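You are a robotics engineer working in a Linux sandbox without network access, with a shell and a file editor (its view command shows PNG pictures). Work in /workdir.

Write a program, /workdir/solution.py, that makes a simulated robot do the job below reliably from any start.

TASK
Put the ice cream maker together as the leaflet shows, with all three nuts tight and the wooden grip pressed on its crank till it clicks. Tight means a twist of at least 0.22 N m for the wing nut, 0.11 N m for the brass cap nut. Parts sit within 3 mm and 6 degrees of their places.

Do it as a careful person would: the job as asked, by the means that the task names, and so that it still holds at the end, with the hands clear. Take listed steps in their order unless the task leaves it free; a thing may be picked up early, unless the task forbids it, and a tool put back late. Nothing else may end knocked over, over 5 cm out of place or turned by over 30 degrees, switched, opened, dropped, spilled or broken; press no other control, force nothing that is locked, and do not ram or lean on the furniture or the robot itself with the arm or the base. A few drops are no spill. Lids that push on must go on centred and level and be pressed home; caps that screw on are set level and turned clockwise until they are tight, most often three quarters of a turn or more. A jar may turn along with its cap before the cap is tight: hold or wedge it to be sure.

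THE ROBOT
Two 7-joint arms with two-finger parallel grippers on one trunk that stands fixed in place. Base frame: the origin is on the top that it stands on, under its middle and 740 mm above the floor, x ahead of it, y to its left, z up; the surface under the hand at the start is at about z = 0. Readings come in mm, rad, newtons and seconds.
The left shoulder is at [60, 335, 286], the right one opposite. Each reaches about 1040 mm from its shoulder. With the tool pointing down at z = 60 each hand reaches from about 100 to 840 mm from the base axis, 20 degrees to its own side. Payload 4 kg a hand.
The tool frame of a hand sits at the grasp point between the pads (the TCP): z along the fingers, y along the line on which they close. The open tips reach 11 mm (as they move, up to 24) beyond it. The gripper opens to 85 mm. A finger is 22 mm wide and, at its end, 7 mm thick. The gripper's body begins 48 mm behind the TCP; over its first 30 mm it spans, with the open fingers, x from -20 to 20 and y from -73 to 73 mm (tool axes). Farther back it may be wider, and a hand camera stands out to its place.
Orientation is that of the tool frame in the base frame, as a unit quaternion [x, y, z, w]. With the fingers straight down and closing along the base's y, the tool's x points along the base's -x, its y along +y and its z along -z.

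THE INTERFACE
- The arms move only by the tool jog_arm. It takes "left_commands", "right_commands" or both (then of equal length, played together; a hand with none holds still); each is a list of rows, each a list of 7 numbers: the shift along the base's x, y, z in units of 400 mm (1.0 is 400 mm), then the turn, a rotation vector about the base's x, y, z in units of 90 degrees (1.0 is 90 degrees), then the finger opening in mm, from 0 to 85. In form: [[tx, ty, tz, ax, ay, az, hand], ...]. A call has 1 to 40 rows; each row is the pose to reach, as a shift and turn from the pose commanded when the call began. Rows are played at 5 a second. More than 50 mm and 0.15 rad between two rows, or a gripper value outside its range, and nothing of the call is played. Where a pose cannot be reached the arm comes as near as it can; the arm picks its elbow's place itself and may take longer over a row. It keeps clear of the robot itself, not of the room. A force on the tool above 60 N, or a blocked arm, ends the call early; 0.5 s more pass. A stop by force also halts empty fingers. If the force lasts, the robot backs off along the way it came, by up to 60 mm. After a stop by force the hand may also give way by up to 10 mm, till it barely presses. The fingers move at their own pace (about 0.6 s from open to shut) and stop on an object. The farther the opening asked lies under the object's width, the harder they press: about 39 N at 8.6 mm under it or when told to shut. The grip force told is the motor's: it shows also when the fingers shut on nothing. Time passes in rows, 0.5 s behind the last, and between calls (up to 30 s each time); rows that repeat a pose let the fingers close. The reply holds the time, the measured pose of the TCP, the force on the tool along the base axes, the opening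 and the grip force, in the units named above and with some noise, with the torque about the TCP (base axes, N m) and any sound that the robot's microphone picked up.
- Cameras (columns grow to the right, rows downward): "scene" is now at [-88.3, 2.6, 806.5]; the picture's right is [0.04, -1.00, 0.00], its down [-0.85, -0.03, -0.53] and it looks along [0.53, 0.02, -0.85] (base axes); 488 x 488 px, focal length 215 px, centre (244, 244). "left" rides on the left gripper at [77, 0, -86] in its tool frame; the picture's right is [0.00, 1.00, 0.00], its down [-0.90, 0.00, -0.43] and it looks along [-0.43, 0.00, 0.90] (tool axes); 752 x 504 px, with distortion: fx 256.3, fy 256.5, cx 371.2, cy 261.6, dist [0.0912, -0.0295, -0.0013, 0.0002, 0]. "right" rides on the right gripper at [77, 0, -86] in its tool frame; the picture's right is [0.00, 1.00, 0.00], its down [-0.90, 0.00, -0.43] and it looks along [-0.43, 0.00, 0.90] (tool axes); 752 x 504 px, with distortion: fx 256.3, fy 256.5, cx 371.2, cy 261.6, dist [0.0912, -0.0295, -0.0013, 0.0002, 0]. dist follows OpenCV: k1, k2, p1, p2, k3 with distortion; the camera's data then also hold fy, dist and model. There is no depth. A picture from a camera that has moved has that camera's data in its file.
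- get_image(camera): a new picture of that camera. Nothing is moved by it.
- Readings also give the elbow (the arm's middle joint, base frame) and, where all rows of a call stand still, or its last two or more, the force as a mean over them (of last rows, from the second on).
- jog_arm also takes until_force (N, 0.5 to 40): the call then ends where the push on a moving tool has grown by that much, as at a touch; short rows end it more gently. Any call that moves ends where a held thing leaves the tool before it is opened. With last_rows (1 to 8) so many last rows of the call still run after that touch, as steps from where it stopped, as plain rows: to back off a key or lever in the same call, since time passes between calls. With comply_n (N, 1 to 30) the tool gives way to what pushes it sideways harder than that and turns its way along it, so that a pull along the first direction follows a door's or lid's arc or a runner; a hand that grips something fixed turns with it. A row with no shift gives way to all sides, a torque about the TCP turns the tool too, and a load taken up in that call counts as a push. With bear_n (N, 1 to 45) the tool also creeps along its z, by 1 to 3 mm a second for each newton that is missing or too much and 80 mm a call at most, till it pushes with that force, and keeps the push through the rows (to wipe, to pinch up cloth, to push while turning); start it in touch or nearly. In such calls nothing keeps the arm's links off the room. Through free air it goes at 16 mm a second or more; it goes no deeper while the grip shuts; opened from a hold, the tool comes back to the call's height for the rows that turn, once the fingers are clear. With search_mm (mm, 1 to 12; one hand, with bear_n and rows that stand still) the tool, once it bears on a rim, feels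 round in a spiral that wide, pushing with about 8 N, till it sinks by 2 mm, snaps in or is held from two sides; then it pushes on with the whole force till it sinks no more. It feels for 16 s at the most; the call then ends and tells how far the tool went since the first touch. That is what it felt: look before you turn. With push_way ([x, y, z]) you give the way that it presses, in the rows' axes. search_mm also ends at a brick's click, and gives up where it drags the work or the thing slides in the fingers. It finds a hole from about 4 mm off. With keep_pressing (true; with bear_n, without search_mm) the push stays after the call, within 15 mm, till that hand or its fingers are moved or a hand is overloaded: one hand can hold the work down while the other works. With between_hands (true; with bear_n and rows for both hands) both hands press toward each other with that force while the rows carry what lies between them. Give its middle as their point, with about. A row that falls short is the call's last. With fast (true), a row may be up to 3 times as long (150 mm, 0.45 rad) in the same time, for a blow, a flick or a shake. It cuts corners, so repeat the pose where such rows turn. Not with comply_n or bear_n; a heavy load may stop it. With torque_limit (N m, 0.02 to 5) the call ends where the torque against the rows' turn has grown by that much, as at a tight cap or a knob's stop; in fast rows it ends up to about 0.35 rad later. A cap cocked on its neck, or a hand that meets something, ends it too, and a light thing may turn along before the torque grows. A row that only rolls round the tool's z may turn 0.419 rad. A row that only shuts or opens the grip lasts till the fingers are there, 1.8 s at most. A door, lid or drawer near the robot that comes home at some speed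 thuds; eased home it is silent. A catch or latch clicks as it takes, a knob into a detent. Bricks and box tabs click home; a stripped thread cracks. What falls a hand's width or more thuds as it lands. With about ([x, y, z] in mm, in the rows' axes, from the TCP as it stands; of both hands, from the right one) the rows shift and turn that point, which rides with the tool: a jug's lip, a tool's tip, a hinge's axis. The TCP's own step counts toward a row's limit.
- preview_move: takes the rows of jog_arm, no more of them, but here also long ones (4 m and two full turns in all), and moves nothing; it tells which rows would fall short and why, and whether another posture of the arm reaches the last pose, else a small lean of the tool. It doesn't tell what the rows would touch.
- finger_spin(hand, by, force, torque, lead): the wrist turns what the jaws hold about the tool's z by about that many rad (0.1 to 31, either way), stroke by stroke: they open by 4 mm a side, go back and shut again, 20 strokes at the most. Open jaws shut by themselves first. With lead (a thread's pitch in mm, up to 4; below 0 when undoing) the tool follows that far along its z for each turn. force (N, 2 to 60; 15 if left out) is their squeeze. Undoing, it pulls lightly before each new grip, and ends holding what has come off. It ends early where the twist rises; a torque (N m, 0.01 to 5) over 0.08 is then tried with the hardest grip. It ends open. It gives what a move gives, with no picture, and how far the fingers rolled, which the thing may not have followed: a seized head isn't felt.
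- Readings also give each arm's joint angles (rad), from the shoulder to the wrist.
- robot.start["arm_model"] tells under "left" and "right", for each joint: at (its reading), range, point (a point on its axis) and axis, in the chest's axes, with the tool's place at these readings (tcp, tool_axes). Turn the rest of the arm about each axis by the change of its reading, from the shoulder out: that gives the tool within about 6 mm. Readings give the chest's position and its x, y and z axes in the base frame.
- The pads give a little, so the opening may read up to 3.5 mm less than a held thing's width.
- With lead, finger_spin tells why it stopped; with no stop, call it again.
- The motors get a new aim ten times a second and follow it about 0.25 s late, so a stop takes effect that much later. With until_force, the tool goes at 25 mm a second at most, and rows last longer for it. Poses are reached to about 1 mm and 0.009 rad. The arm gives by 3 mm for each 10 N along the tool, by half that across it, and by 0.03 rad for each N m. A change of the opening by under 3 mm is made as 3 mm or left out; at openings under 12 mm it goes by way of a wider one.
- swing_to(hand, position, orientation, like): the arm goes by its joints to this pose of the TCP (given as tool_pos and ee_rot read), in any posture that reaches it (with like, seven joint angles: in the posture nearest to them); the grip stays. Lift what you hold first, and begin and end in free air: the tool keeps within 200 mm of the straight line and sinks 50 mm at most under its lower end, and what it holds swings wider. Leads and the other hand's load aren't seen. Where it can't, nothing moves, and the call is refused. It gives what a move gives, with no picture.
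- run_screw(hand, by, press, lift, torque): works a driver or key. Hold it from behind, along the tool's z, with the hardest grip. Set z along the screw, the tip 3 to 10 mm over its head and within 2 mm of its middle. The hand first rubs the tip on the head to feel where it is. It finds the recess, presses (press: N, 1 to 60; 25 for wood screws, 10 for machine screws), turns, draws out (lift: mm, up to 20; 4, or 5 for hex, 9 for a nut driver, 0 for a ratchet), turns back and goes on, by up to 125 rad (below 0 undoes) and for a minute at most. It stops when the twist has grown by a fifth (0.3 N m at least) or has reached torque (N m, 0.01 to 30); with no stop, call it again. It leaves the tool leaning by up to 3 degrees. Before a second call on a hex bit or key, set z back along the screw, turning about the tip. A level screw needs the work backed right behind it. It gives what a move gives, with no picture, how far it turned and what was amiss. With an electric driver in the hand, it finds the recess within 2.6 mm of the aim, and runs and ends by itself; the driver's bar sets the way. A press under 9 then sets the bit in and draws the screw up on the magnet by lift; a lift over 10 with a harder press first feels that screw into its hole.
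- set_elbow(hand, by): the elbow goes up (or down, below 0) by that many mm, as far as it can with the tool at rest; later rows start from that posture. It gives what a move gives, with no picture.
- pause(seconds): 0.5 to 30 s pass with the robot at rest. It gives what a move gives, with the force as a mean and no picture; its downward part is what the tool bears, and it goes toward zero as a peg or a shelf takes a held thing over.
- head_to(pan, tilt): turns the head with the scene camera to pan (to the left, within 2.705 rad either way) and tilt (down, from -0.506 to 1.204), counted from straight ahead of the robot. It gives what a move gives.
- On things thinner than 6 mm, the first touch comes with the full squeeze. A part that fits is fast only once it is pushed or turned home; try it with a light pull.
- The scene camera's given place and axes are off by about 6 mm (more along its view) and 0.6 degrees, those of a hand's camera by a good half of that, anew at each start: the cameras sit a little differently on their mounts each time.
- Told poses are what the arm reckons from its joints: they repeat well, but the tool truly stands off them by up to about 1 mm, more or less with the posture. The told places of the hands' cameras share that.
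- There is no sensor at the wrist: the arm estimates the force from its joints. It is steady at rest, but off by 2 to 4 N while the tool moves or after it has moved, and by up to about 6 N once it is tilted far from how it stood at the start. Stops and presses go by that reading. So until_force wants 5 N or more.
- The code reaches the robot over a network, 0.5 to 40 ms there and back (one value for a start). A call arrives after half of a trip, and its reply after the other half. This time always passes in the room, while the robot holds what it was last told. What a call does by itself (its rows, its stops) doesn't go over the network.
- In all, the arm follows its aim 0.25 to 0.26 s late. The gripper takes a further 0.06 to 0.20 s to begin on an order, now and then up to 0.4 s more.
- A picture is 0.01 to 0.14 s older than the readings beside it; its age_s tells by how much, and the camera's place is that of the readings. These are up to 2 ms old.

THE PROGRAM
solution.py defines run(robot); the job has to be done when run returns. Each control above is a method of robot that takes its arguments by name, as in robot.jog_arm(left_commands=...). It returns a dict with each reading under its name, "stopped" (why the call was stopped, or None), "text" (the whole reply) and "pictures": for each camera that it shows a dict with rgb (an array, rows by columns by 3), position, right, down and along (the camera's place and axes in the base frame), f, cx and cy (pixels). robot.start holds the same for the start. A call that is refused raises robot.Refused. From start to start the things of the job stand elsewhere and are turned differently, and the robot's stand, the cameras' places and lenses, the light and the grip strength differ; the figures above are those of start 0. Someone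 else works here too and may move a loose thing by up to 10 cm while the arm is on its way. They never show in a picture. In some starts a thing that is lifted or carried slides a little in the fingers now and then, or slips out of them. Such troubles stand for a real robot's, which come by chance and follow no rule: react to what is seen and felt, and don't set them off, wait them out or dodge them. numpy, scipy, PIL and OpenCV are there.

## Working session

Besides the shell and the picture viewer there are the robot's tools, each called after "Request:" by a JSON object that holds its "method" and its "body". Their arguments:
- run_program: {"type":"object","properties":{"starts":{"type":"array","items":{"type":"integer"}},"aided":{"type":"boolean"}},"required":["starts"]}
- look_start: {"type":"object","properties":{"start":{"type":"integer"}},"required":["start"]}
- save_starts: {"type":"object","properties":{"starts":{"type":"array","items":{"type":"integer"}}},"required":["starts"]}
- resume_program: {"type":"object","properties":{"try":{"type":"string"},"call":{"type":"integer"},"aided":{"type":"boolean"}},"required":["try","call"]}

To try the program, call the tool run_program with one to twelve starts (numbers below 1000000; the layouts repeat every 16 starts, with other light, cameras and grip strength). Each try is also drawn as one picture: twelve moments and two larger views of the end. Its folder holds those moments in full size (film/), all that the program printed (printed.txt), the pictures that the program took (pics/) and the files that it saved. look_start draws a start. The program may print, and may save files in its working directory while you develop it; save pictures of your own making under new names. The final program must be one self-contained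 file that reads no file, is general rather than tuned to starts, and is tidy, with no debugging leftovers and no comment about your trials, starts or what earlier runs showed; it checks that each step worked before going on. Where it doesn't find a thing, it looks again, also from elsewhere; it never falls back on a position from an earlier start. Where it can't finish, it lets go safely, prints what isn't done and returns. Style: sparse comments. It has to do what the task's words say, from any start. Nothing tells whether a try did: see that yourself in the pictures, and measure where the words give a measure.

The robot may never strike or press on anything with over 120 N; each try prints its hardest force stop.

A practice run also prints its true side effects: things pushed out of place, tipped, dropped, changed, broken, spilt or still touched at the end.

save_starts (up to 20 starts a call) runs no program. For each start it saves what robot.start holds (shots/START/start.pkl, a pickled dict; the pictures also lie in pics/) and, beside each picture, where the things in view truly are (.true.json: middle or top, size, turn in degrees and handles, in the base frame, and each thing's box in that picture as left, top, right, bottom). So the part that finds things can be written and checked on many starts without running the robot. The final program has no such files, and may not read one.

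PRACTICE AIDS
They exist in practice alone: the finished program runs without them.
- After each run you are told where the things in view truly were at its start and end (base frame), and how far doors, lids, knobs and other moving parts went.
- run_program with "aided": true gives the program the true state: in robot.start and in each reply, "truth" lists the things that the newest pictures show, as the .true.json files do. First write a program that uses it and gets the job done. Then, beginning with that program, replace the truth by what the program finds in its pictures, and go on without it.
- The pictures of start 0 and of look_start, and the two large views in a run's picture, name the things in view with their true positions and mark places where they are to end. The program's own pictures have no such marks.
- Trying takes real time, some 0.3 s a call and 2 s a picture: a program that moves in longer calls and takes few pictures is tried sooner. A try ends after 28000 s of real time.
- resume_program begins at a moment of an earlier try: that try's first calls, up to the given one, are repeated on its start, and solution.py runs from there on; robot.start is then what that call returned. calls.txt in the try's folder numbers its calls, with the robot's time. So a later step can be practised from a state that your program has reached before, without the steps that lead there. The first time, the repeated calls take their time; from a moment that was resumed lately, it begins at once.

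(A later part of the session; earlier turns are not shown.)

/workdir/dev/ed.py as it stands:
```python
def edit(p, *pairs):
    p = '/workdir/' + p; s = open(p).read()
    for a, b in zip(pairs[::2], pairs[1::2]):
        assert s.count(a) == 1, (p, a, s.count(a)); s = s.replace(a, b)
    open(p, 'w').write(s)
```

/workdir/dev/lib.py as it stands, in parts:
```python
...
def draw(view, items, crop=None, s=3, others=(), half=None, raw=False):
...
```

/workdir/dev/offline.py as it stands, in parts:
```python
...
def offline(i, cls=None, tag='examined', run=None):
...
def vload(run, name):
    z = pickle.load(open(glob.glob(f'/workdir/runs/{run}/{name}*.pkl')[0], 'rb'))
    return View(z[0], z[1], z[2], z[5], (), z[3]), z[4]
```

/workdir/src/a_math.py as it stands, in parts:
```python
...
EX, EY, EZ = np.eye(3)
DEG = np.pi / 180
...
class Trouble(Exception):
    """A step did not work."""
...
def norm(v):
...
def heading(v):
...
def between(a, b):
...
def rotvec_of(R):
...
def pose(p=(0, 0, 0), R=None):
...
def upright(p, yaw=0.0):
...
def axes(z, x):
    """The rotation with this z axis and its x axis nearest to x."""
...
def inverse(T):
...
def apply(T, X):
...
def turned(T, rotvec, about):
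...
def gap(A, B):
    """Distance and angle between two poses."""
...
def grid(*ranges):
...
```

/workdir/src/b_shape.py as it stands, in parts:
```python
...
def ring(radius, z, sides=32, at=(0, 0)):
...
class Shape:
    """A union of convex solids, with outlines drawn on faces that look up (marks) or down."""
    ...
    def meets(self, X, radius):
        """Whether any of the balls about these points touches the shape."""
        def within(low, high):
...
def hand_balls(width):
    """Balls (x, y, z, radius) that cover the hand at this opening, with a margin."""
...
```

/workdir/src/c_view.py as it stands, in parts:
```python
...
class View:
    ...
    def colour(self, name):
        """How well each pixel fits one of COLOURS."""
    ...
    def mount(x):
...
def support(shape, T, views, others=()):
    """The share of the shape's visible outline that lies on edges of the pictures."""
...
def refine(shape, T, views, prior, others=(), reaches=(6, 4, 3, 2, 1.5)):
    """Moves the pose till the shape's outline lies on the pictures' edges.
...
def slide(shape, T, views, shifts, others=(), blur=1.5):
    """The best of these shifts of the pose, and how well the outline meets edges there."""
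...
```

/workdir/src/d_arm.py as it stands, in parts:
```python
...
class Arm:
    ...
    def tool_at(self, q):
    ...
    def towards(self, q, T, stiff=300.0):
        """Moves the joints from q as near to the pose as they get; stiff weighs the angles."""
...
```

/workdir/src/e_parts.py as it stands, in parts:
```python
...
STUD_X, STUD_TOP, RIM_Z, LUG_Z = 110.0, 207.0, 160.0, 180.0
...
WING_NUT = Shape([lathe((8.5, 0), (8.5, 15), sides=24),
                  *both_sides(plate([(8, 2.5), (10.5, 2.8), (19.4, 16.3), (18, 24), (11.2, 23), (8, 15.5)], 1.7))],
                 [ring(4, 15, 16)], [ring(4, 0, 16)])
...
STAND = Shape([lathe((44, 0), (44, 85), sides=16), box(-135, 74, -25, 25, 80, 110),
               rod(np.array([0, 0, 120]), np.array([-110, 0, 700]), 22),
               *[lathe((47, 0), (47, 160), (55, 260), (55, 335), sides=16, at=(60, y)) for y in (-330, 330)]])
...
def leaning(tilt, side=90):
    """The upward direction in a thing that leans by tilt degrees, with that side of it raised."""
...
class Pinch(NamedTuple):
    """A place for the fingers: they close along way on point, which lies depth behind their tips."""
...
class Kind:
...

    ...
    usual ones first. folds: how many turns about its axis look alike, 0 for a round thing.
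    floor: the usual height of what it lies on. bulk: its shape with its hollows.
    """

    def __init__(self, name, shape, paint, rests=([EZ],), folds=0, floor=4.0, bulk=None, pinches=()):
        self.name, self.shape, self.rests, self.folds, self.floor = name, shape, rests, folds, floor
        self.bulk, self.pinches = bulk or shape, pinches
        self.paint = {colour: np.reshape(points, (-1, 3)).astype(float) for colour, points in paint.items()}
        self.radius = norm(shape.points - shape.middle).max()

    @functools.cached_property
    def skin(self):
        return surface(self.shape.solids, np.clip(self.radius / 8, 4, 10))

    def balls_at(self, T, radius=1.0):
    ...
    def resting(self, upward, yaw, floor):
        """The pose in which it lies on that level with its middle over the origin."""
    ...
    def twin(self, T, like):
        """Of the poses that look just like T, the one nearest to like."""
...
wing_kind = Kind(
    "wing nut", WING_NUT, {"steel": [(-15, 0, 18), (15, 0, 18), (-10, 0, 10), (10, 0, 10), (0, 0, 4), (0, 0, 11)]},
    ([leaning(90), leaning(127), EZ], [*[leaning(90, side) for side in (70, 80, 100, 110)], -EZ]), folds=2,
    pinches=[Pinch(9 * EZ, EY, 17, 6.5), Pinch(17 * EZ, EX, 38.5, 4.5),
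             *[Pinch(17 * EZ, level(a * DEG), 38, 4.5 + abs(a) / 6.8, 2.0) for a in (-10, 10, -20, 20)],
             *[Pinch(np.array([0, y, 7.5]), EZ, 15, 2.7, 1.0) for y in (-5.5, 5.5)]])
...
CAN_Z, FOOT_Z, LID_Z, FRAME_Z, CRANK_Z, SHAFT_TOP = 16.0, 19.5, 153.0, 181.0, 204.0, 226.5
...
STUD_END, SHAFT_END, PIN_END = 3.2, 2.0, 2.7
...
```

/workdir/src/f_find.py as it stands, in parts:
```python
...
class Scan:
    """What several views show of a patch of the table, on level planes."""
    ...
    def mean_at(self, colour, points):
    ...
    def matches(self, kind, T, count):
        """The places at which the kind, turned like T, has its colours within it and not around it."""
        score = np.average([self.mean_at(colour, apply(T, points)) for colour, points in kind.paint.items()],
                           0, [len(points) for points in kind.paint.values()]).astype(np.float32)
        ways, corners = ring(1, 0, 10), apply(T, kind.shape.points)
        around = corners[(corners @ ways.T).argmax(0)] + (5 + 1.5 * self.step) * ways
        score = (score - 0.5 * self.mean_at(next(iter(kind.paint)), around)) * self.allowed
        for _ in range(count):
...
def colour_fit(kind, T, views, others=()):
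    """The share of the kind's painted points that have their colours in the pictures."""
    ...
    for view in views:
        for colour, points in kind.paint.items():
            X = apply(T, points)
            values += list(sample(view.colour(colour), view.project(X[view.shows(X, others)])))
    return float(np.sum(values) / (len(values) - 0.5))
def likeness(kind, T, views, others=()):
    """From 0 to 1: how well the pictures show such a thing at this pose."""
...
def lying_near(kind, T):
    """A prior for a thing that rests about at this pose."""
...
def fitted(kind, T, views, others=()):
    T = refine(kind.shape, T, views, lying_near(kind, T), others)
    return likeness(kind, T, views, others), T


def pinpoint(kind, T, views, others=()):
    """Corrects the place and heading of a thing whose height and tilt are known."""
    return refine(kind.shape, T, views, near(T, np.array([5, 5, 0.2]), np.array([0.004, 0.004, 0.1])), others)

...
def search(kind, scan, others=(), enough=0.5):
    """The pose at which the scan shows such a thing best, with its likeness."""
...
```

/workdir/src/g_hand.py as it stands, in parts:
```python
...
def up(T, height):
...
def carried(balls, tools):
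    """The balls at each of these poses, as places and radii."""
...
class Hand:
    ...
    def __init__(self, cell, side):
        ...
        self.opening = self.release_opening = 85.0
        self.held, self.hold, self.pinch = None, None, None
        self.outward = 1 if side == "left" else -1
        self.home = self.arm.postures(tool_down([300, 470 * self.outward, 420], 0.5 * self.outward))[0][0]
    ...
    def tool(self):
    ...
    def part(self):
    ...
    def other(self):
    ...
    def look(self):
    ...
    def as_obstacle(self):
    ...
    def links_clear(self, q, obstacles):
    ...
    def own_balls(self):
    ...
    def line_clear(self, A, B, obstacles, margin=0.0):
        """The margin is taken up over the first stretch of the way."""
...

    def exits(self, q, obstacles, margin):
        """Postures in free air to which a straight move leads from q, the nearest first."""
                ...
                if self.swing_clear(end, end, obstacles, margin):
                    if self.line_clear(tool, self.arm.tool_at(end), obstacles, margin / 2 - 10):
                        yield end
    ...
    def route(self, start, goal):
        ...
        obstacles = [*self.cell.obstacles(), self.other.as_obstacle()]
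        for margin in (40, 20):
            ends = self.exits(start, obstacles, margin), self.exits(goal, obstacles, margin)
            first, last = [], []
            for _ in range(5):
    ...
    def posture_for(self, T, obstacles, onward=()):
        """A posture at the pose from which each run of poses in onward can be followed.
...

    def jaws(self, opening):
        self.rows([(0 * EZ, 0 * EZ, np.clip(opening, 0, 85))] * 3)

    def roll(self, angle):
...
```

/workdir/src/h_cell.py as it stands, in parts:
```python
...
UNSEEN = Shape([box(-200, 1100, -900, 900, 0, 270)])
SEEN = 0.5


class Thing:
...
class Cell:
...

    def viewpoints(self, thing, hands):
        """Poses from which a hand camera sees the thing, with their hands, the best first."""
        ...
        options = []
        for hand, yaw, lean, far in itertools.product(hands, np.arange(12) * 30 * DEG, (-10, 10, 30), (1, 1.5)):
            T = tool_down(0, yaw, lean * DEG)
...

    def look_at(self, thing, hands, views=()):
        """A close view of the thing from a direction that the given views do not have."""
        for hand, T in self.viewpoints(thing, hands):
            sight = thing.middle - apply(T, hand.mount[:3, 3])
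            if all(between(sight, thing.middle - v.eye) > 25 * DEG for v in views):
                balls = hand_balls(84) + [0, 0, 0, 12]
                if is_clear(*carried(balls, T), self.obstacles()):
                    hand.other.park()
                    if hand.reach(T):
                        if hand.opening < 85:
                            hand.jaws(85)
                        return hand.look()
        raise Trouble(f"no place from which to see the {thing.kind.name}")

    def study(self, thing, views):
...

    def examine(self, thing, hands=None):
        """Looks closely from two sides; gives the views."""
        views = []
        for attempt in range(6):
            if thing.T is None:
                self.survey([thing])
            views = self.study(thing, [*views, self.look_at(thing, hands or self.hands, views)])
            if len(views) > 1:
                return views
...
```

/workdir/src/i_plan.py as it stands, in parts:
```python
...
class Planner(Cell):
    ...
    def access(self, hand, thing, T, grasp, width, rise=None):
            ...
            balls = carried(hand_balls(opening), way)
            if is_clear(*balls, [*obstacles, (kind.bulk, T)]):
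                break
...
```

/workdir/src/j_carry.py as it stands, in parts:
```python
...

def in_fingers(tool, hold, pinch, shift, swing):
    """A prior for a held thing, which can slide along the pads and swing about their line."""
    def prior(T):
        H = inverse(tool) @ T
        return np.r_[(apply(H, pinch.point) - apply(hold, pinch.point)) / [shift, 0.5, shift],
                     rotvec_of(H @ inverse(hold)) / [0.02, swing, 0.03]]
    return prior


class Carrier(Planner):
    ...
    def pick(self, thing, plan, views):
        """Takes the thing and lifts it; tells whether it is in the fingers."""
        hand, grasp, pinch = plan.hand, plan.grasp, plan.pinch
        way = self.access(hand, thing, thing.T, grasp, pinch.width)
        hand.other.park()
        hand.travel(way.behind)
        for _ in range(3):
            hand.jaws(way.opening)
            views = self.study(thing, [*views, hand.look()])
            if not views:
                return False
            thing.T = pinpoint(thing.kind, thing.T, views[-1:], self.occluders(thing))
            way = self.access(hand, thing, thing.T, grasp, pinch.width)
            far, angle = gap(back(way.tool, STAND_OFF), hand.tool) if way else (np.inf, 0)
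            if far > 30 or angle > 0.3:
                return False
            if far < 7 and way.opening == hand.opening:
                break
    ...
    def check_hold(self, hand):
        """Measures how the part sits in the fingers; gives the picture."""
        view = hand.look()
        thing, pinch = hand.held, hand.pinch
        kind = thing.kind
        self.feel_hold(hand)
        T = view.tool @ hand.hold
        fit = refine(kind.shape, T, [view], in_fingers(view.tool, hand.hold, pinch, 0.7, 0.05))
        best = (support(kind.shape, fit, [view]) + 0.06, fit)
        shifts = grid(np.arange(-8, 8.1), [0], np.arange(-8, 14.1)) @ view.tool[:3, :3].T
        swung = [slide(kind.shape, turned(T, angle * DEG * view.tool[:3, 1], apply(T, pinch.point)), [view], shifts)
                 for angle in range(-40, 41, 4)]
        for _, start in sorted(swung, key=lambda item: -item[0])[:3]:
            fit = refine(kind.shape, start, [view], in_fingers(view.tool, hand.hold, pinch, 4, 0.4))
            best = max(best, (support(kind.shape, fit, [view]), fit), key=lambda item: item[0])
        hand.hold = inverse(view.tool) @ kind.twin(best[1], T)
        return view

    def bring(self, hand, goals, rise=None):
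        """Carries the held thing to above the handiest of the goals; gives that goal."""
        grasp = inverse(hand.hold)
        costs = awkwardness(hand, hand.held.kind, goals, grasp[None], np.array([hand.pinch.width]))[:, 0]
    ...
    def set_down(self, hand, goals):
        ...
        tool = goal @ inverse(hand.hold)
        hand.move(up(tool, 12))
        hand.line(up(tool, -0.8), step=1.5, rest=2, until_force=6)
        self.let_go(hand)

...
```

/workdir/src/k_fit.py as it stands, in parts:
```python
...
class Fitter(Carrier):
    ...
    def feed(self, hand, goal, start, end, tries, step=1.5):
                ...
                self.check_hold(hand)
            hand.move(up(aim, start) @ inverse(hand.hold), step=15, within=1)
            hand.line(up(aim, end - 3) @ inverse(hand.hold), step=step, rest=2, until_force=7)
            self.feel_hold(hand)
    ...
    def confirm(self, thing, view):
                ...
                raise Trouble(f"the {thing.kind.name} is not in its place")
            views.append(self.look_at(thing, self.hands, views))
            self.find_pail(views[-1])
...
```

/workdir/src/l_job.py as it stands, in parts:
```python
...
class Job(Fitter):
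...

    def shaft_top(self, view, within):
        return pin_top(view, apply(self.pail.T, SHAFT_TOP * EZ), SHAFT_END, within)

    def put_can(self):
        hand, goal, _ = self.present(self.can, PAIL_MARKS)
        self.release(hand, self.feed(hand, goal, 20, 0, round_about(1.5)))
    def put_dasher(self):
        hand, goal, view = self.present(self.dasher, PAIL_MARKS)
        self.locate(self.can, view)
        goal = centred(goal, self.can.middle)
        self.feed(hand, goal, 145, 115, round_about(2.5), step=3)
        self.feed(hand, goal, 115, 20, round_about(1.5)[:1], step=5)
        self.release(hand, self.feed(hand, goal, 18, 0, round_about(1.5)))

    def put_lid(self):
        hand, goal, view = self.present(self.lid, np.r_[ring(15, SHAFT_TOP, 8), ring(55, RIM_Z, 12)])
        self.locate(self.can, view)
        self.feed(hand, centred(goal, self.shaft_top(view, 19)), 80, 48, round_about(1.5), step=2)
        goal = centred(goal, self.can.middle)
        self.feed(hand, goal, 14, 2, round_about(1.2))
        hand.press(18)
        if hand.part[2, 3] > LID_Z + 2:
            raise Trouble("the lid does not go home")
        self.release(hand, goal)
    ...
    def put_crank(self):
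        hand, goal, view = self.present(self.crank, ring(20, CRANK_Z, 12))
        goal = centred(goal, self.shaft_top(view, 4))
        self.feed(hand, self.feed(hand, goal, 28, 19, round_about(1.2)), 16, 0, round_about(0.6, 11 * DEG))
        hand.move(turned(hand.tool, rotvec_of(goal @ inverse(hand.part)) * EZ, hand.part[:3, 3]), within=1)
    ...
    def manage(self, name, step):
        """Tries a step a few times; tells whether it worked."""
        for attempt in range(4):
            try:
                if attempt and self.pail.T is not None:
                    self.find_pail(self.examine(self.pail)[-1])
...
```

View /tmp/m.png

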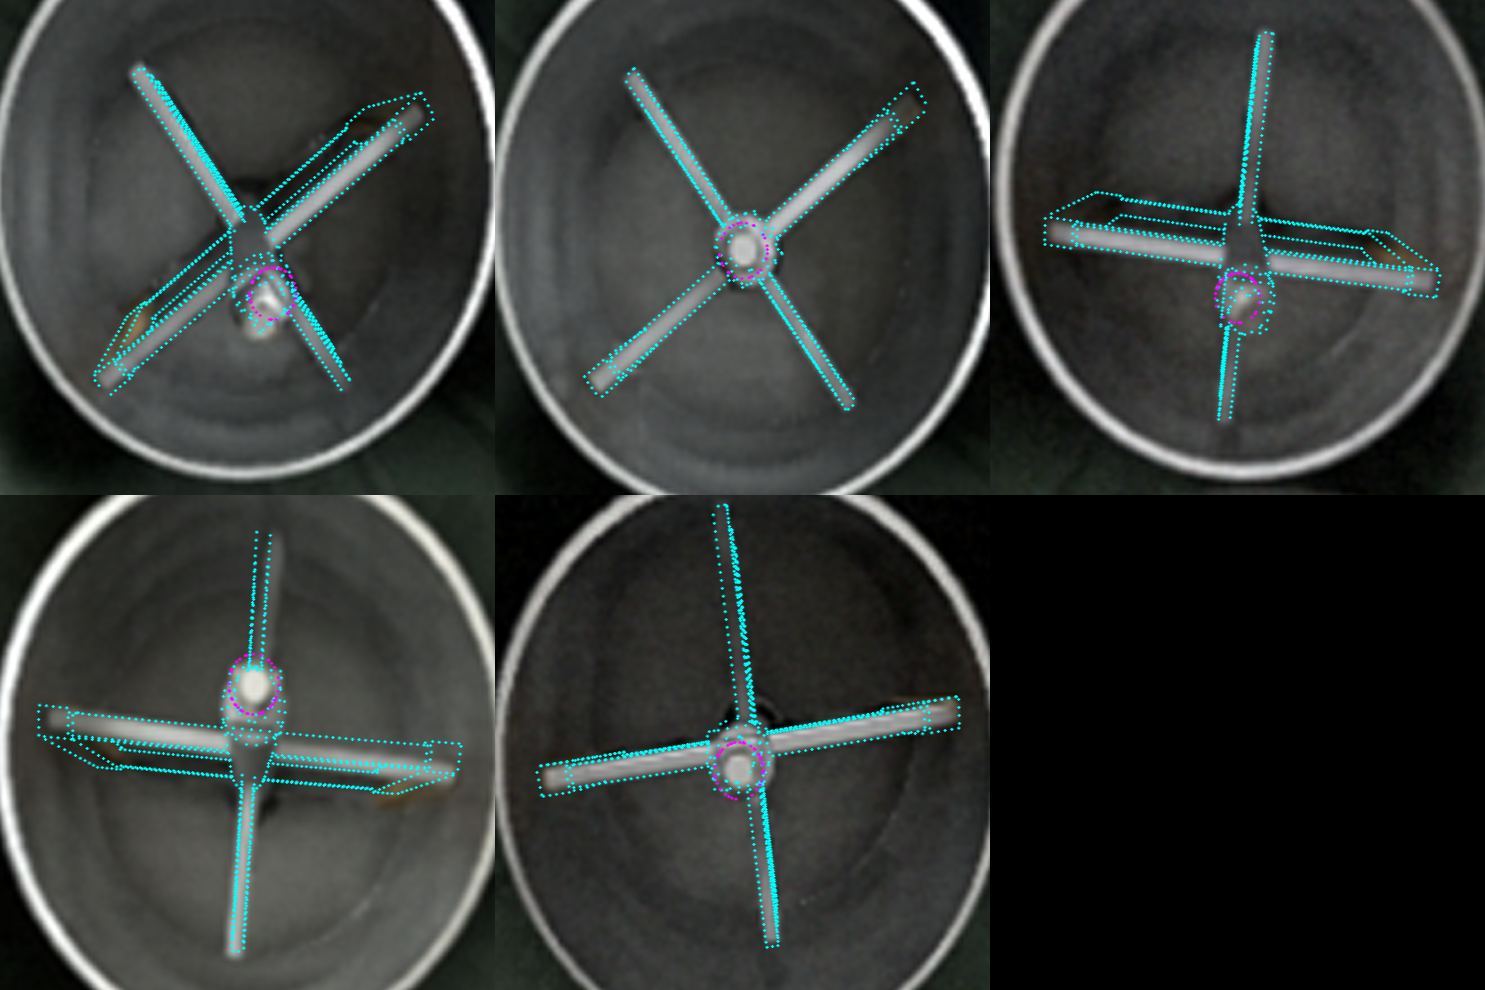

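```bash
cd /workdir; python3 - <<'E'
exec(open('dev/ed.py').read())
edit('src/e_parts.py',
'''    floor: the usual height of what it lies on. bulk: its shape with its hollows.
    """

    def __init__(self, name, shape, paint, rests=([EZ],), folds=0, floor=4.0, bulk=None, pinches=()):
        self.name, self.shape, self.rests, self.folds, self.floor = name, shape, rests, folds, floor
        self.bulk, self.pinches = bulk or shape, pinches
        self.paint = {colour: np.reshape(points, (-1, 3)).astype(float) for colour, points in paint.items()}
        self.radius = norm(shape.points - shape.middle).max()
''',
'''    floor: the usual height of what it lies on. bulk: its shape with its hollows.
    top_paint: replaces paint while it stands upright, for a thing whose flanks then mirror the table.
    """

    def __init__(self, name, shape, paint, rests=([EZ],), folds=0, floor=4.0, bulk=None, pinches=(), top_paint=None):
        self.name, self.shape, self.rests, self.folds, self.floor = name, shape, rests, folds, floor
        self.bulk, self.pinches, self.paint, self.top_paint = bulk or shape, pinches, paint, top_paint or paint
        self.radius = norm(shape.points - shape.middle).max()

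    def painted(self, T):
        paint = self.top_paint if T[2, 2] > 0.9 else self.paint
        return {colour: apply(T, points) for colour, points in paint.items()}
''',
'''[*[leaning(90, side) for side in (70, 80, 100, 110)], -EZ]), folds=2,
''',
'''[leaning(90, side) for side in (70, 80, 100, 110)]), folds=2,
    top_paint={"steel": np.r_[ring(6.2, 15, 6), grid([-14.5, 14.5], [0], [23.5])]},
''')
edit('src/f_find.py',
'''        score = np.average([self.mean_at(colour, apply(T, points)) for colour, points in kind.paint.items()],
                           0, [len(points) for points in kind.paint.values()]).astype(np.float32)
''',
'''        paint = kind.painted(T)
        score = np.average([self.mean_at(*item) for item in paint.items()], 0, list(map(len, paint.values())))
''',
"        score = (score - 0.5 * self.mean_at(next(iter(kind.paint)), around)) * self.allowed",
"        score = np.float32(score - 0.5 * self.mean_at(next(iter(paint)), around)) * self.allowed",
'''        for colour, points in kind.paint.items():
            X = apply(T, points)
''',
'''        for colour, X in kind.painted(T).items():
''',
'''    T = refine(kind.shape, T, views, lying_near(kind, T), others)
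    return likeness(kind, T, views, others), T
''',
'''    T = refine(kind.shape, T, views, lying_near(kind, T), others)
    for shape, U in others if kind.radius < 35 else ():
        balls = kind.balls_at(inverse(U) @ T, -3.0)
        if shape.meets(balls[:, :3], balls[:, 3]):
            return 0.0, T
    return likeness(kind, T, views, others), T
''')
edit('src/h_cell.py',
'''    def look_at(self, thing, hands, views=()):
        """A close view of the thing from a direction that the given views do not have."""
        for hand, T in self.viewpoints(thing, hands):
            sight = thing.middle - apply(T, hand.mount[:3, 3])
            if all(between(sight, thing.middle - v.eye) > 25 * DEG for v in views):
                balls = hand_balls(84) + [0, 0, 0, 12]
                if is_clear(*carried(balls, T), self.obstacles()):
                    hand.other.park()
                    if hand.reach(T):
                        if hand.opening < 85:
                            hand.jaws(85)
                        return hand.look()
        raise Trouble(f"no place from which to see the {thing.kind.name}")
''',
'''    def look_at(self, thing, views=()):
        """A close view of the thing from a direction that the given views do not have."""
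        for hand, T in self.viewpoints(thing):
            sight = thing.middle - apply(T, hand.mount[:3, 3])
            if all(between(sight, thing.middle - v.eye) > 25 * DEG for v in views):
                if is_clear(*carried(hand_balls(84) + [0, 0, 0, 12], T), self.obstacles()):
                    hand.other.park()
                    if hand.reach(T):
                        hand.jaws(85)
                        return hand.look()
        if len(views) > 1:
            return self.look_at(thing, views[1:])
        raise Trouble(f"no place from which to see the {thing.kind.name}")
''',
"    def viewpoints(self, thing, hands):", "    def viewpoints(self, thing):",
"itertools.product(hands, np.arange(12) * 30 * DEG", "itertools.product(self.hands, np.arange(12) * 30 * DEG",
'''    def examine(self, thing, hands=None):
        """Looks closely from two sides; gives the views."""
        views = []
        for attempt in range(6):
            if thing.T is None:
                self.survey([thing])
            views = self.study(thing, [*views, self.look_at(thing, hands or self.hands, views)])
''',
'''    def examine(self, thing):
        """Looks closely from two sides; gives the views."""
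        views, taken = [], []
        for _ in range(6):
            if thing.T is None:
                self.survey([thing])
            taken.append(self.look_at(thing, taken[-3:]))
            views = self.study(thing, views + taken[-1:])
''')
edit('src/k_fit.py', "self.look_at(thing, self.hands, views)", "self.look_at(thing, views)")
edit('src/i_plan.py',
"            if is_clear(*balls, [*obstacles, (kind.bulk, T)]):",
"            if is_clear(*balls, obstacles + [(kind.bulk, T)] * (hand.held is not thing)):")
E
cat > /tmp/t2.py <<'E'
exec(open('/workdir/dev/offline.py').read())
run='043_start20'
c = offline(20, Job, 's3', '/workdir/runs/' + run)
p = c.plan(c.lid, 3); print(p.hand.side, p.cost)
obst=[*c.obstacles(), p.hand.other.as_obstacle()]
way = c.access(p.hand, c.lid, c.lid.T, p.grasp, p.pinch.width)
print(way.behind, [len(list(p.hand.exits(way.behind, obst, m))) for m in (40,20)])
for name in ('v325','v330'):
    v,_=vload(run,name); print(v.tool)
    for h in c.hands:
        f = h.posture_for(v.tool, c.obstacles())
        if f: print(h.side, f[0], [len(list(h.exits(f[0], [*c.obstacles(), h.other.as_obstacle()], m))) for m in (40,20)])
E
python3 /tmp/t2.py; tail -12 runs/043_start20/calls.txt; ls runs/043_start20/pics | tail -8
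```

```text
left 2.0024060018387204
[ 1.06  0.94 -0.01  1.03  0.19  1.18  0.59] [0, 0]
[[  -0.      1.      0.    422.49]
 [   0.98    0.      0.18 -225.84]
 [   0.18    0.     -0.98  131.32]
 [   0.      0.      0.      1.  ]]
left [ 1.03  1.22  0.    0.33  0.09  1.74 -2.6 ] [4, 5]
right [ 0.13  0.39  0.    2.04 -0.27  0.7   1.65] [4, 5]
[[  -0.     -1.     -0.01  427.69]
 [  -0.87    0.      0.5  -226.59]
 [  -0.5     0.01   -0.87  128.95]
 [   0.      0.      0.      1.  ]]
right [-0.14  0.49  0.    2.06 -0.73  0.83 -0.87] [5, 5]
321 785.9 s get_image
322 794.6 s swing_to
323 795.7 s jog_arm
324 796.4 s jog_arm
325 796.4 s get_image
326 798.7 s jog_arm
327 806.6 s swing_to
328 807.7 s jog_arm
329 808.4 s jog_arm
330 808.4 s get_image
331 821.8 s swing_to
332 823.0 s get_image
355_scene.json
355_scene.png
359_right.json
359_right.png
364_right.json
364_right.png
366_scene.json
366_scene.png
```

```bash
cd /workdir; cat >> /tmp/t2.py <<'E'
h=p.hand; q=way.behind; tool=h.arm.tool_at(q); print(tool[:3,3], h.width)
names=[t.kind.name for t in c.about()]+['stand','other']
for height in (0,50,110,180,270):
    end=h.arm.towards(q, up(tool,height),60.0)
    print(height, end, [n for n,o in zip(names,obst) if not h.links_clear(end,[o])], [n for n,o in zip(names,obst) if not is_clear(*carried(h.own_balls()+[0,0,0,20], h.arm.tool_at(end)),[o])], [n for n,o in zip(names,obst) if not h.line_clear(tool,h.arm.tool_at(end),[o],0)])
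E
python3 /tmp/t2.py | tail -6
```

```text
[ 412.02 -193.43  106.72] 85.2
0 [ 1.06  0.94 -0.01  1.03  0.19  1.18  0.59] [] ['pail'] ['pail']
50 [ 1.06  0.89 -0.01  0.96  0.18  1.29  0.61] [] ['pail'] ['pail']
110 [ 1.05  0.85 -0.01  0.84  0.18  1.45  0.64] [] [] ['pail']
180 [ 1.06  0.85 -0.01  0.63  0.17  1.66  0.68] [] [] ['pail']
270 [1.06 0.93 0.02 0.25 0.17 1.99 0.75] [] [] ['pail']
```

```bash
cd /workdir; python3 - <<'E'
exec(open('dev/ed.py').read())
edit('src/g_hand.py',
"    def exits(self, q, obstacles, margin):", "    def exits(self, q, obstacles, margin, line_margin):",
"obstacles, margin / 2 - 10):", "obstacles, line_margin):",
'''        for margin in (40, 20):
            ends = self.exits(start, obstacles, margin), self.exits(goal, obstacles, margin)
''',
'''        for margin, line_margin in ((40, 10), (20, 0), (20, -5)):
            ends = [self.exits(q, obstacles, margin, line_margin) for q in (start, goal)]
''',
'''    def jaws(self, opening):
        self.rows([(0 * EZ, 0 * EZ, np.clip(opening, 0, 85))] * 3)
''',
'''    def ease(self, T, step=5.0):
        """Goes straight to a pose close to other things, and stops at a touch."""
        if self.line(T, step, until_force=10):
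            raise Trouble(f"the {self.side} hand met something")

    def jaws(self, opening):
        if self.held is not None and opening > 0:
            raise Trouble(f"the {self.side} hand still holds the {self.held.kind.name}")
        if opening != self.opening:
            self.rows([(0 * EZ, 0 * EZ, np.clip(opening, 0, 85))] * 3)
''')
edit('src/j_carry.py',
'''def in_fingers(tool, hold, pinch, shift, swing):
    """A prior for a held thing, which can slide along the pads and swing about their line."""
    def prior(T):
        H = inverse(tool) @ T
        return np.r_[(apply(H, pinch.point) - apply(hold, pinch.point)) / [shift, 0.5, shift],
                     rotvec_of(H @ inverse(hold)) / [0.02, swing, 0.03]]
    return prior
''',
'''def fit_in_fingers(shape, T, view, pinch, shift, swing):
    """Fits a held thing, which can slide along the pads and swing about their line; gives support and pose."""
    hold = inverse(view.tool) @ T

    def prior(U):
        H = inverse(view.tool) @ U
        return np.r_[(apply(H, pinch.point) - apply(hold, pinch.point)) / shift,
                     rotvec_of(H @ inverse(hold)) / [0.02, swing, 0.03]]

    T = refine(shape, T, [view], prior)
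    return support(shape, T, [view]), T
''',
'''        hand.other.park()
        hand.travel(way.behind)
        for _ in range(3):
            hand.jaws(way.opening)
            views = self.study(thing, [*views, hand.look()])
            if not views:
                return False
            thing.T = pinpoint(thing.kind, thing.T, views[-1:], self.occluders(thing))
            way = self.access(hand, thing, thing.T, grasp, pinch.width)
''',
'''        hand.other.park()
        hand.jaws(way.opening)
        hand.travel(way.behind)
        for _ in range(3):
            hand.jaws(way.opening)
            view, others = hand.look(), self.occluders(thing)
            self.notice(view, thing)
            if support(kind.shape, pinpoint(kind, thing.T, [view], others), [view], others) < PLAIN:
                views = self.study(thing, [*views, view])
            if not views:
                return False
            thing.T = pinpoint(kind, thing.T, [view], others)
            way = self.access(hand, thing, thing.T, grasp, pinch.width)
''',
"        hand, grasp, pinch = plan.hand, plan.grasp, plan.pinch\n", "        kind, hand, grasp, pinch = thing.kind, plan.hand, plan.grasp, plan.pinch\n",
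'''        view = hand.look()
        thing, pinch = hand.held, hand.pinch
        kind = thing.kind
        self.feel_hold(hand)
        T = view.tool @ hand.hold
        fit = refine(kind.shape, T, [view], in_fingers(view.tool, hand.hold, pinch, 0.7, 0.05))
        best = (support(kind.shape, fit, [view]) + 0.06, fit)
        shifts = grid(np.arange(-8, 8.1), [0], np.arange(-8, 14.1)) @ view.tool[:3, :3].T
        swung = [slide(kind.shape, turned(T, angle * DEG * view.tool[:3, 1], apply(T, pinch.point)), [view], shifts)
                 for angle in range(-40, 41, 4)]
        for _, start in sorted(swung, key=lambda item: -item[0])[:3]:
            fit = refine(kind.shape, start, [view], in_fingers(view.tool, hand.hold, pinch, 4, 0.4))
            best = max(best, (support(kind.shape, fit, [view]), fit), key=lambda item: item[0])
        hand.hold = inverse(view.tool) @ kind.twin(best[1], T)
        return view
''',
'''        view = hand.look()
        kind, pinch = hand.held.kind, hand.pinch
        self.feel_hold(hand)
        T = view.tool @ hand.hold
        score, fit = fit_in_fingers(kind.shape, T, view, pinch, [1.0, 0.5, 0.15], 0.05)
        fits = [(score + 0.06, fit)]
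        shifts = grid(np.arange(-10, 10.1), [0], np.arange(-8, 14.1)) @ view.tool[:3, :3].T
        step = np.clip(2 / kind.radius, 1.5 * DEG, 4 * DEG)
        for angles in (np.arange(-0.5, 0.5, step), np.arange(0.5, 2 * np.pi - 0.5, step)):
            swung = [slide(kind.shape, turned(T, angle * view.tool[:3, 1], apply(T, pinch.point)), [view], shifts)
                     for angle in angles]
            fits += [fit_in_fingers(kind.shape, start, view, pinch, [4, 0.5, 4], 0.4)
                     for _, start in sorted(swung, key=lambda item: -item[0])[:5]]
            score, fit = max(fits, key=lambda item: item[0])
            if score > PLAIN:
                break
        hand.hold, hand.sure = inverse(view.tool) @ kind.twin(fit, T), score > SEEN
        return view
''',
"        hand.move(up(tool, 12))\n        hand.line(up(tool, -0.8), step=1.5, rest=2, until_force=6)\n",
"        hand.move(up(tool, 45))\n        if not hand.line(up(tool, 10), step=5, until_force=8):\n            hand.line(up(tool, -0.8), step=1.5, rest=2, until_force=6)\n")
edit('src/g_hand.py', "        self.held, self.hold, self.pinch = None, None, None\n", "        self.held, self.hold, self.pinch, self.sure = None, None, None, True\n")
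edit('src/h_cell.py', "SEEN = 0.5\n", "SEEN, PLAIN = 0.5, 0.72\n")
edit('src/k_fit.py',
'''        for _ in range(3):
            before = self.pail.T
            goal = self.bring(hand, self.seats(thing), rise)
            view = self.sight(hand, apply(centred(before, goal[:3, 3]), marks))
            far, angle = gap(before, self.pail.T)
            if far + STUD_X * angle < 12:
                return hand, self.pail.T @ inverse(before) @ goal, view
        raise Trouble("the pail does not stay in its place")
''',
'''        for _ in range(3):
            before, hold = self.pail.T, hand.hold
            goal = self.bring(hand, self.seats(thing), rise)
            view = self.sight(hand, apply(centred(before, goal[:3, 3]), marks))
            far, angle = gap(before, self.pail.T)
            if not hand.sure:
                raise Trouble(f"the {thing.kind.name} is not to be made out in the fingers")
            if far + STUD_X * angle < 12 and gap(hold, hand.hold)[1] < 6 * DEG:
                return hand, self.pail.T @ inverse(before) @ goal, view
        raise Trouble("things do not stay in their places")
''',
'''            hand.move(up(aim, start) @ inverse(hand.hold), step=15, within=1)
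''',
'''            hand.ease(up(aim, start) @ inverse(hand.hold))
            hand.move(up(aim, start) @ inverse(hand.hold), step=15, within=1)
''')
edit('src/l_job.py',
'''    def shaft_top(self, view, within):
        return pin_top(view, apply(self.pail.T, SHAFT_TOP * EZ), SHAFT_END, within)

''', '',
'''        self.release(hand, self.feed(hand, goal, 18, 0, round_about(1.5)))
''',
'''        self.release(hand, self.feed(hand, goal, 18, 0, round_about(1.5)))
        self.centre_dasher(self.can)
''',
'''    def put_can(self):
''',
'''    def centre_dasher(self, within):
        self.dasher.T = upright([*within.middle[:2], FOOT_Z], heading(self.dasher.T[:3, 0]))

    def put_can(self):
''',
'''        self.locate(self.can, view)
        self.feed(hand, centred(goal, self.shaft_top(view, 19)), 80, 48, round_about(1.5), step=2)
        goal = centred(goal, self.can.middle)
        self.feed(hand, goal, 14, 2, round_about(1.2))
        hand.press(18)
        if hand.part[2, 3] > LID_Z + 2:
            raise Trouble("the lid does not go home")
        self.release(hand, goal)
        self.dasher.T = upright(centred(self.dasher.T, self.lid.middle)[:3, 3], heading(self.dasher.T[:3, 0]))
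''',
'''        self.locate(self.can, view)
        self.centre_dasher(self.can)
        # The dasher leans in the can until the lid has taken its shaft.
        self.locate(self.dasher, view)
        shaft_top = apply(self.dasher.T, (SHAFT_TOP - FOOT_Z) * EZ)
        self.centre_dasher(self.can)
        self.feed(hand, centred(goal, shaft_top), 80, 48, round_about(2.2)[:7], step=2)
        goal = centred(goal, self.can.middle)
        self.feed(hand, goal, 14, 2, round_about(1.2))
        hand.press(18)
        if hand.part[2, 3] > LID_Z + 4:
            raise Trouble("the lid does not go home")
        self.release(hand, goal)
        self.centre_dasher(self.lid)
''',
"        goal = centred(goal, self.shaft_top(view, 4))\n",
"        goal = centred(goal, pin_top(view, apply(self.pail.T, SHAFT_TOP * EZ), SHAFT_END, 4))\n",
"        for attempt in range(4):\n            try:\n                if attempt and self.pail.T",
"        for attempt in range(6):\n            try:\n                if attempt and self.pail.T")
E
cat > /tmp/t3.py <<'E'
exec(open('/workdir/dev/offline.py').read())
class H: pass
ims=[]
def test(run, before, now, thing, pinch):
    c = offline(int(run[-2:]), Job, 's1', '/workdir/runs/' + run)
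    v0, T0 = vload(run, before); v, T1 = vload(run, now)
    h = H(); h.look = lambda: v; h.held = getattr(c, thing); h.pinch = pinch; h.hold = inverse(v0.tool) @ T0[0]; h.width = pinch.width
    t=time.time(); c.check_hold(h); print(run, now, apply(h.hold, pinch.point), h.hold[:3,2], support(h.held.kind.shape, v.tool@h.hold,[v]), 'was', apply(inverse(v.tool)@T1[0], pinch.point), time.time()-t)
    ims.append(cv2.resize(draw(v, [(h.held.kind.shape, v.tool@h.hold)], crop=[200,100,560,504], s=1.5), (500,560)))
P=Pinch(178*EZ,EY,10,6)
test('043_start18','v091_hold','v098_hold','dasher',P)
test('043_start20','v099_hold','v106_hold','dasher',P)
test('043_start20','v099_hold','v119_hold','dasher',P)
cv2.imwrite('/tmp/m.png', np.hstack(ims))
run='043_start17'
c = offline(17, Job, 's5', '/workdir/runs/' + run)
for n in ('v410','v425','v455','v484','v572','v688', 'v513','v523'):
    v,T=vload(run,n+'_wing'); nut=c.wing_nuts[1]; nut.T=T[0]; t=time.time(); r=c.study(nut,[v]); print(n, len(r), nut.T[:3,3], nut.T[:3,2], '%.2f'%likeness(wing_kind,nut.T,[v],c.occluders(nut)), '%.1f'%(time.time()-t))
E
python3 /tmp/t3.py
```

```text
043_start18 v098_hold [-12.14  -0.11  31.06] [ 0.58 -0.01 -0.81] 0.6000221452487582 was [-5.41  0.22 24.13] 4.858450889587402
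043_start20 v106_hold [ 8.56 -0.28 14.36] [-0.25 -0.   -0.97] 0.6484687818949842 was [-3.44  0.11 30.48] 5.1822333335876465
043_start20 v119_hold [ 4.8  -0.04 19.58] [-0.31 -0.01 -0.95] 0.6795411740147957 was [ 3.78 -0.09 20.5 ] 5.365197420120239
v410 1 [199.8  134.51   8.  ] [ 0. -0.  1.] 0.51 1.7
v425 0 [200.28 135.13   8.01] [ 0. -0.  1.] 0.00 3.8
v455 1 [111.5  340.4    8.55] [-0.91 -0.42 -0.  ] 0.49 4.7
v484 1 [105.08 338.62   8.55] [-0.61 -0.79 -0.  ] 0.51 1.1
v572 1 [172.61 196.87   8.4 ] [ 0.05 -0.    1.  ] 0.67 1.5
v688 1 [172.45 197.06   8.  ] [-0.  0.  1.] 0.66 1.5
v513 0 [ 635.34 -269.82   32.88] [-0.02  0.05 -1.  ] 0.40 4.1
v523 0 [ 642.   -270.97   32.  ] [-0. -0. -1.] 0.52 3.7
```

View /tmp/m.png

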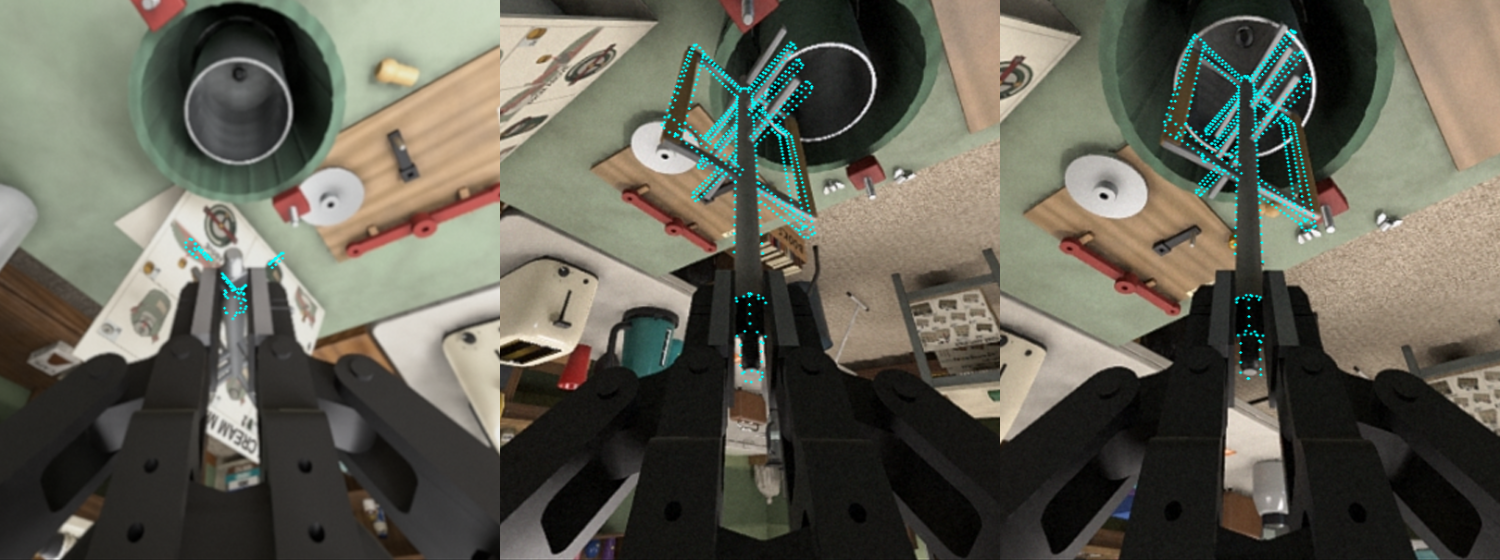

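```bash
cd /workdir; python3 - <<'E'
exec(open('dev/ed.py').read())
edit('src/j_carry.py',
'''    """Fits a held thing, which can slide along the pads and swing about their line; gives support and pose."""
    hold = inverse(view.tool) @ T

    def prior(U):
        H = inverse(view.tool) @ U
        return np.r_[(apply(H, pinch.point) - apply(hold, pinch.point)) / shift,
                     rotvec_of(H @ inverse(hold)) / [0.02, swing, 0.03]]
''',
'''    """Fits a held thing, which can slide, swing and roll between the pads; gives support and pose."""
    hold = inverse(view.tool) @ T
    ways = axes(EY, hold[:3, 2] + 1e-3 * EZ)

    def prior(U):
        H = inverse(view.tool) @ U
        return np.r_[(apply(H, pinch.point) - apply(hold, pinch.point)) / shift,
                     rotvec_of(H @ inverse(hold)) @ ways / [swing / 2, 0.02, swing]]
''',
'''        step = np.clip(2 / kind.radius, 1.5 * DEG, 4 * DEG)
        for angles in (np.arange(-0.5, 0.5, step), np.arange(0.5, 2 * np.pi - 0.5, step)):
            swung = [slide(kind.shape, turned(T, angle * view.tool[:3, 1], apply(T, pinch.point)), [view], shifts)
                     for angle in angles]
            fits += [fit_in_fingers(kind.shape, start, view, pinch, [4, 0.5, 4], 0.4)
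                     for _, start in sorted(swung, key=lambda item: -item[0])[:5]]
            score, fit = max(fits, key=lambda item: item[0])
            if score > PLAIN:
                break
        hand.hold, hand.sure = inverse(view.tool) @ kind.twin(fit, T), score > SEEN
''',
'''        angles = np.arange(-0.7, 0.7, np.clip(3 / kind.radius, 2 * DEG, 4 * DEG))
        for roll in (0, 0.15, -0.15, 0.3, -0.3) if kind.folds else (0,):
            starts = [turned(T @ upright(0, roll), angle * view.tool[:3, 1], apply(T, pinch.point)) for angle in angles]
            slid = sorted((slide(kind.shape, start, [view], shifts) for start in starts), key=lambda item: -item[0])
            fits += [fit_in_fingers(kind.shape, start, view, pinch, [4, 0.5, 4], 0.4) for _, start in slid[:4]]
            score, fit = max(fits, key=lambda item: item[0])
            if score > 0.82:
                break
        hand.hold, hand.sure = inverse(view.tool) @ kind.twin(fit, T), score > 0.65
''')
edit('dev/offline.py', "z[5], (), z[3])", "z[5], [(STAND, np.eye(4))], z[3])")
E
python3 /tmp/t3.py
```

```text
043_start18 v098_hold [ 5.37  0.35 37.69] [ 0.34 -0.02 -0.94] 0.5082812655187288 was [-5.41  0.22 24.13] 4.999794006347656
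043_start20 v106_hold [-0.53  0.04 27.22] [-0.33  0.   -0.94] 0.8636521592771167 was [-3.44  0.11 30.48] 2.8036229610443115
043_start20 v119_hold [ 0.72  0.03 24.85] [-0.33 -0.01 -0.94] 0.8743257534054196 was [ 3.78 -0.09 20.5 ] 2.4992740154266357
v410 1 [199.8  134.51   8.  ] [ 0. -0.  1.] 0.51 1.6
v425 0 [200.28 135.13   8.01] [ 0. -0.  1.] 0.00 3.6
v455 1 [172.87 197.06   8.3 ] [ 0.01 -0.03  1.  ] 0.68 0.8
v484 1 [172.57 196.8    8.43] [ 0.04 -0.02  1.  ] 0.67 0.8
v572 1 [172.57 197.14   8.  ] [-0. -0.  1.] 0.63 0.9
v688 1 [172.45 197.07   8.  ] [-0.  0.  1.] 0.66 0.9
v513 0 [ 635.34 -269.82   32.88] [-0.02  0.05 -1.  ] 0.40 4.2
v523 0 [ 642.   -270.97   32.  ] [-0. -0. -1.] 0.52 3.8
```

```bash
cd /workdir; cat > /tmp/t4.py <<'E'
exec(open('/workdir/dev/offline.py').read())
run='043_start17'
c = offline(17, Job, 's5', '/workdir/runs/' + run)
v,T=vload(run,'v425_wing'); nut=c.wing_nuts[1]; nut.T=T[0]
Tt=upright([172.5,197,8],77*DEG); o=c.occluders(nut)
s,F=fitted(wing_kind,Tt,[v],o); print(s,F[:3,3],support(WING_NUT,F,[v],o),colour_fit(wing_kind,F,[v],o))
known = [(Shape(t.kind.shape.solids[1:]) if t in c.boards else t.kind.shape, t.T) for t in c.about(nut)]
scan=Scan([v],nut.middle[:2]-150,nut.middle[:2]+150,2.5,known,c.table)
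for fl in (4,8):
  for yaw in (72,96):
    print(fl, yaw, [(round(float(s),2),T[:3,3]) for s,T in scan.matches(wing_kind, wing_kind.resting(EZ,yaw*DEG,fl),3)])
r=search(wing_kind,scan,o); print(r[0], r[1][:3,3] if r[1] is not None else None)
cv2.imwrite('/tmp/m.png', np.hstack([draw(v,[(WING_NUT,F)],half=60,s=4), cv2.cvtColor(np.uint8(255*cv2.resize(v.colour('steel'),(716,480))),cv2.COLOR_GRAY2BGR), cv2.resize(v.rgb[...,::-1],(716,480))]))
E
python3 /tmp/t4.py
```

```text
0.49442342537997 [174.73 194.85   8.78] 0.7787505441559743 0.40308937605689554
4 72 [(0.76, array([62.78, 37.63,  4.  ])), (0.36, array([167.78, 195.13,   4.  ])), (0.33, array([72.78, 10.13,  4.  ]))]
4 96 [(0.74, array([60.28, 40.13,  4.  ])), (0.47, array([170.28, 197.63,   4.  ])), (0.34, array([82.78, 20.13,  4.  ]))]
8 72 [(0.86, array([60.28, 45.13,  8.  ])), (0.49, array([122.78, 275.13,   8.  ])), (0.42, array([80.28, 27.63,  8.  ]))]
8 96 [(0.79, array([57.78, 47.63,  8.  ])), (0.59, array([122.78, 275.13,   8.  ])), (0.51, array([77.78, 30.13,  8.  ]))]
0.42246292904085236 [171.26 196.62   6.41]
```

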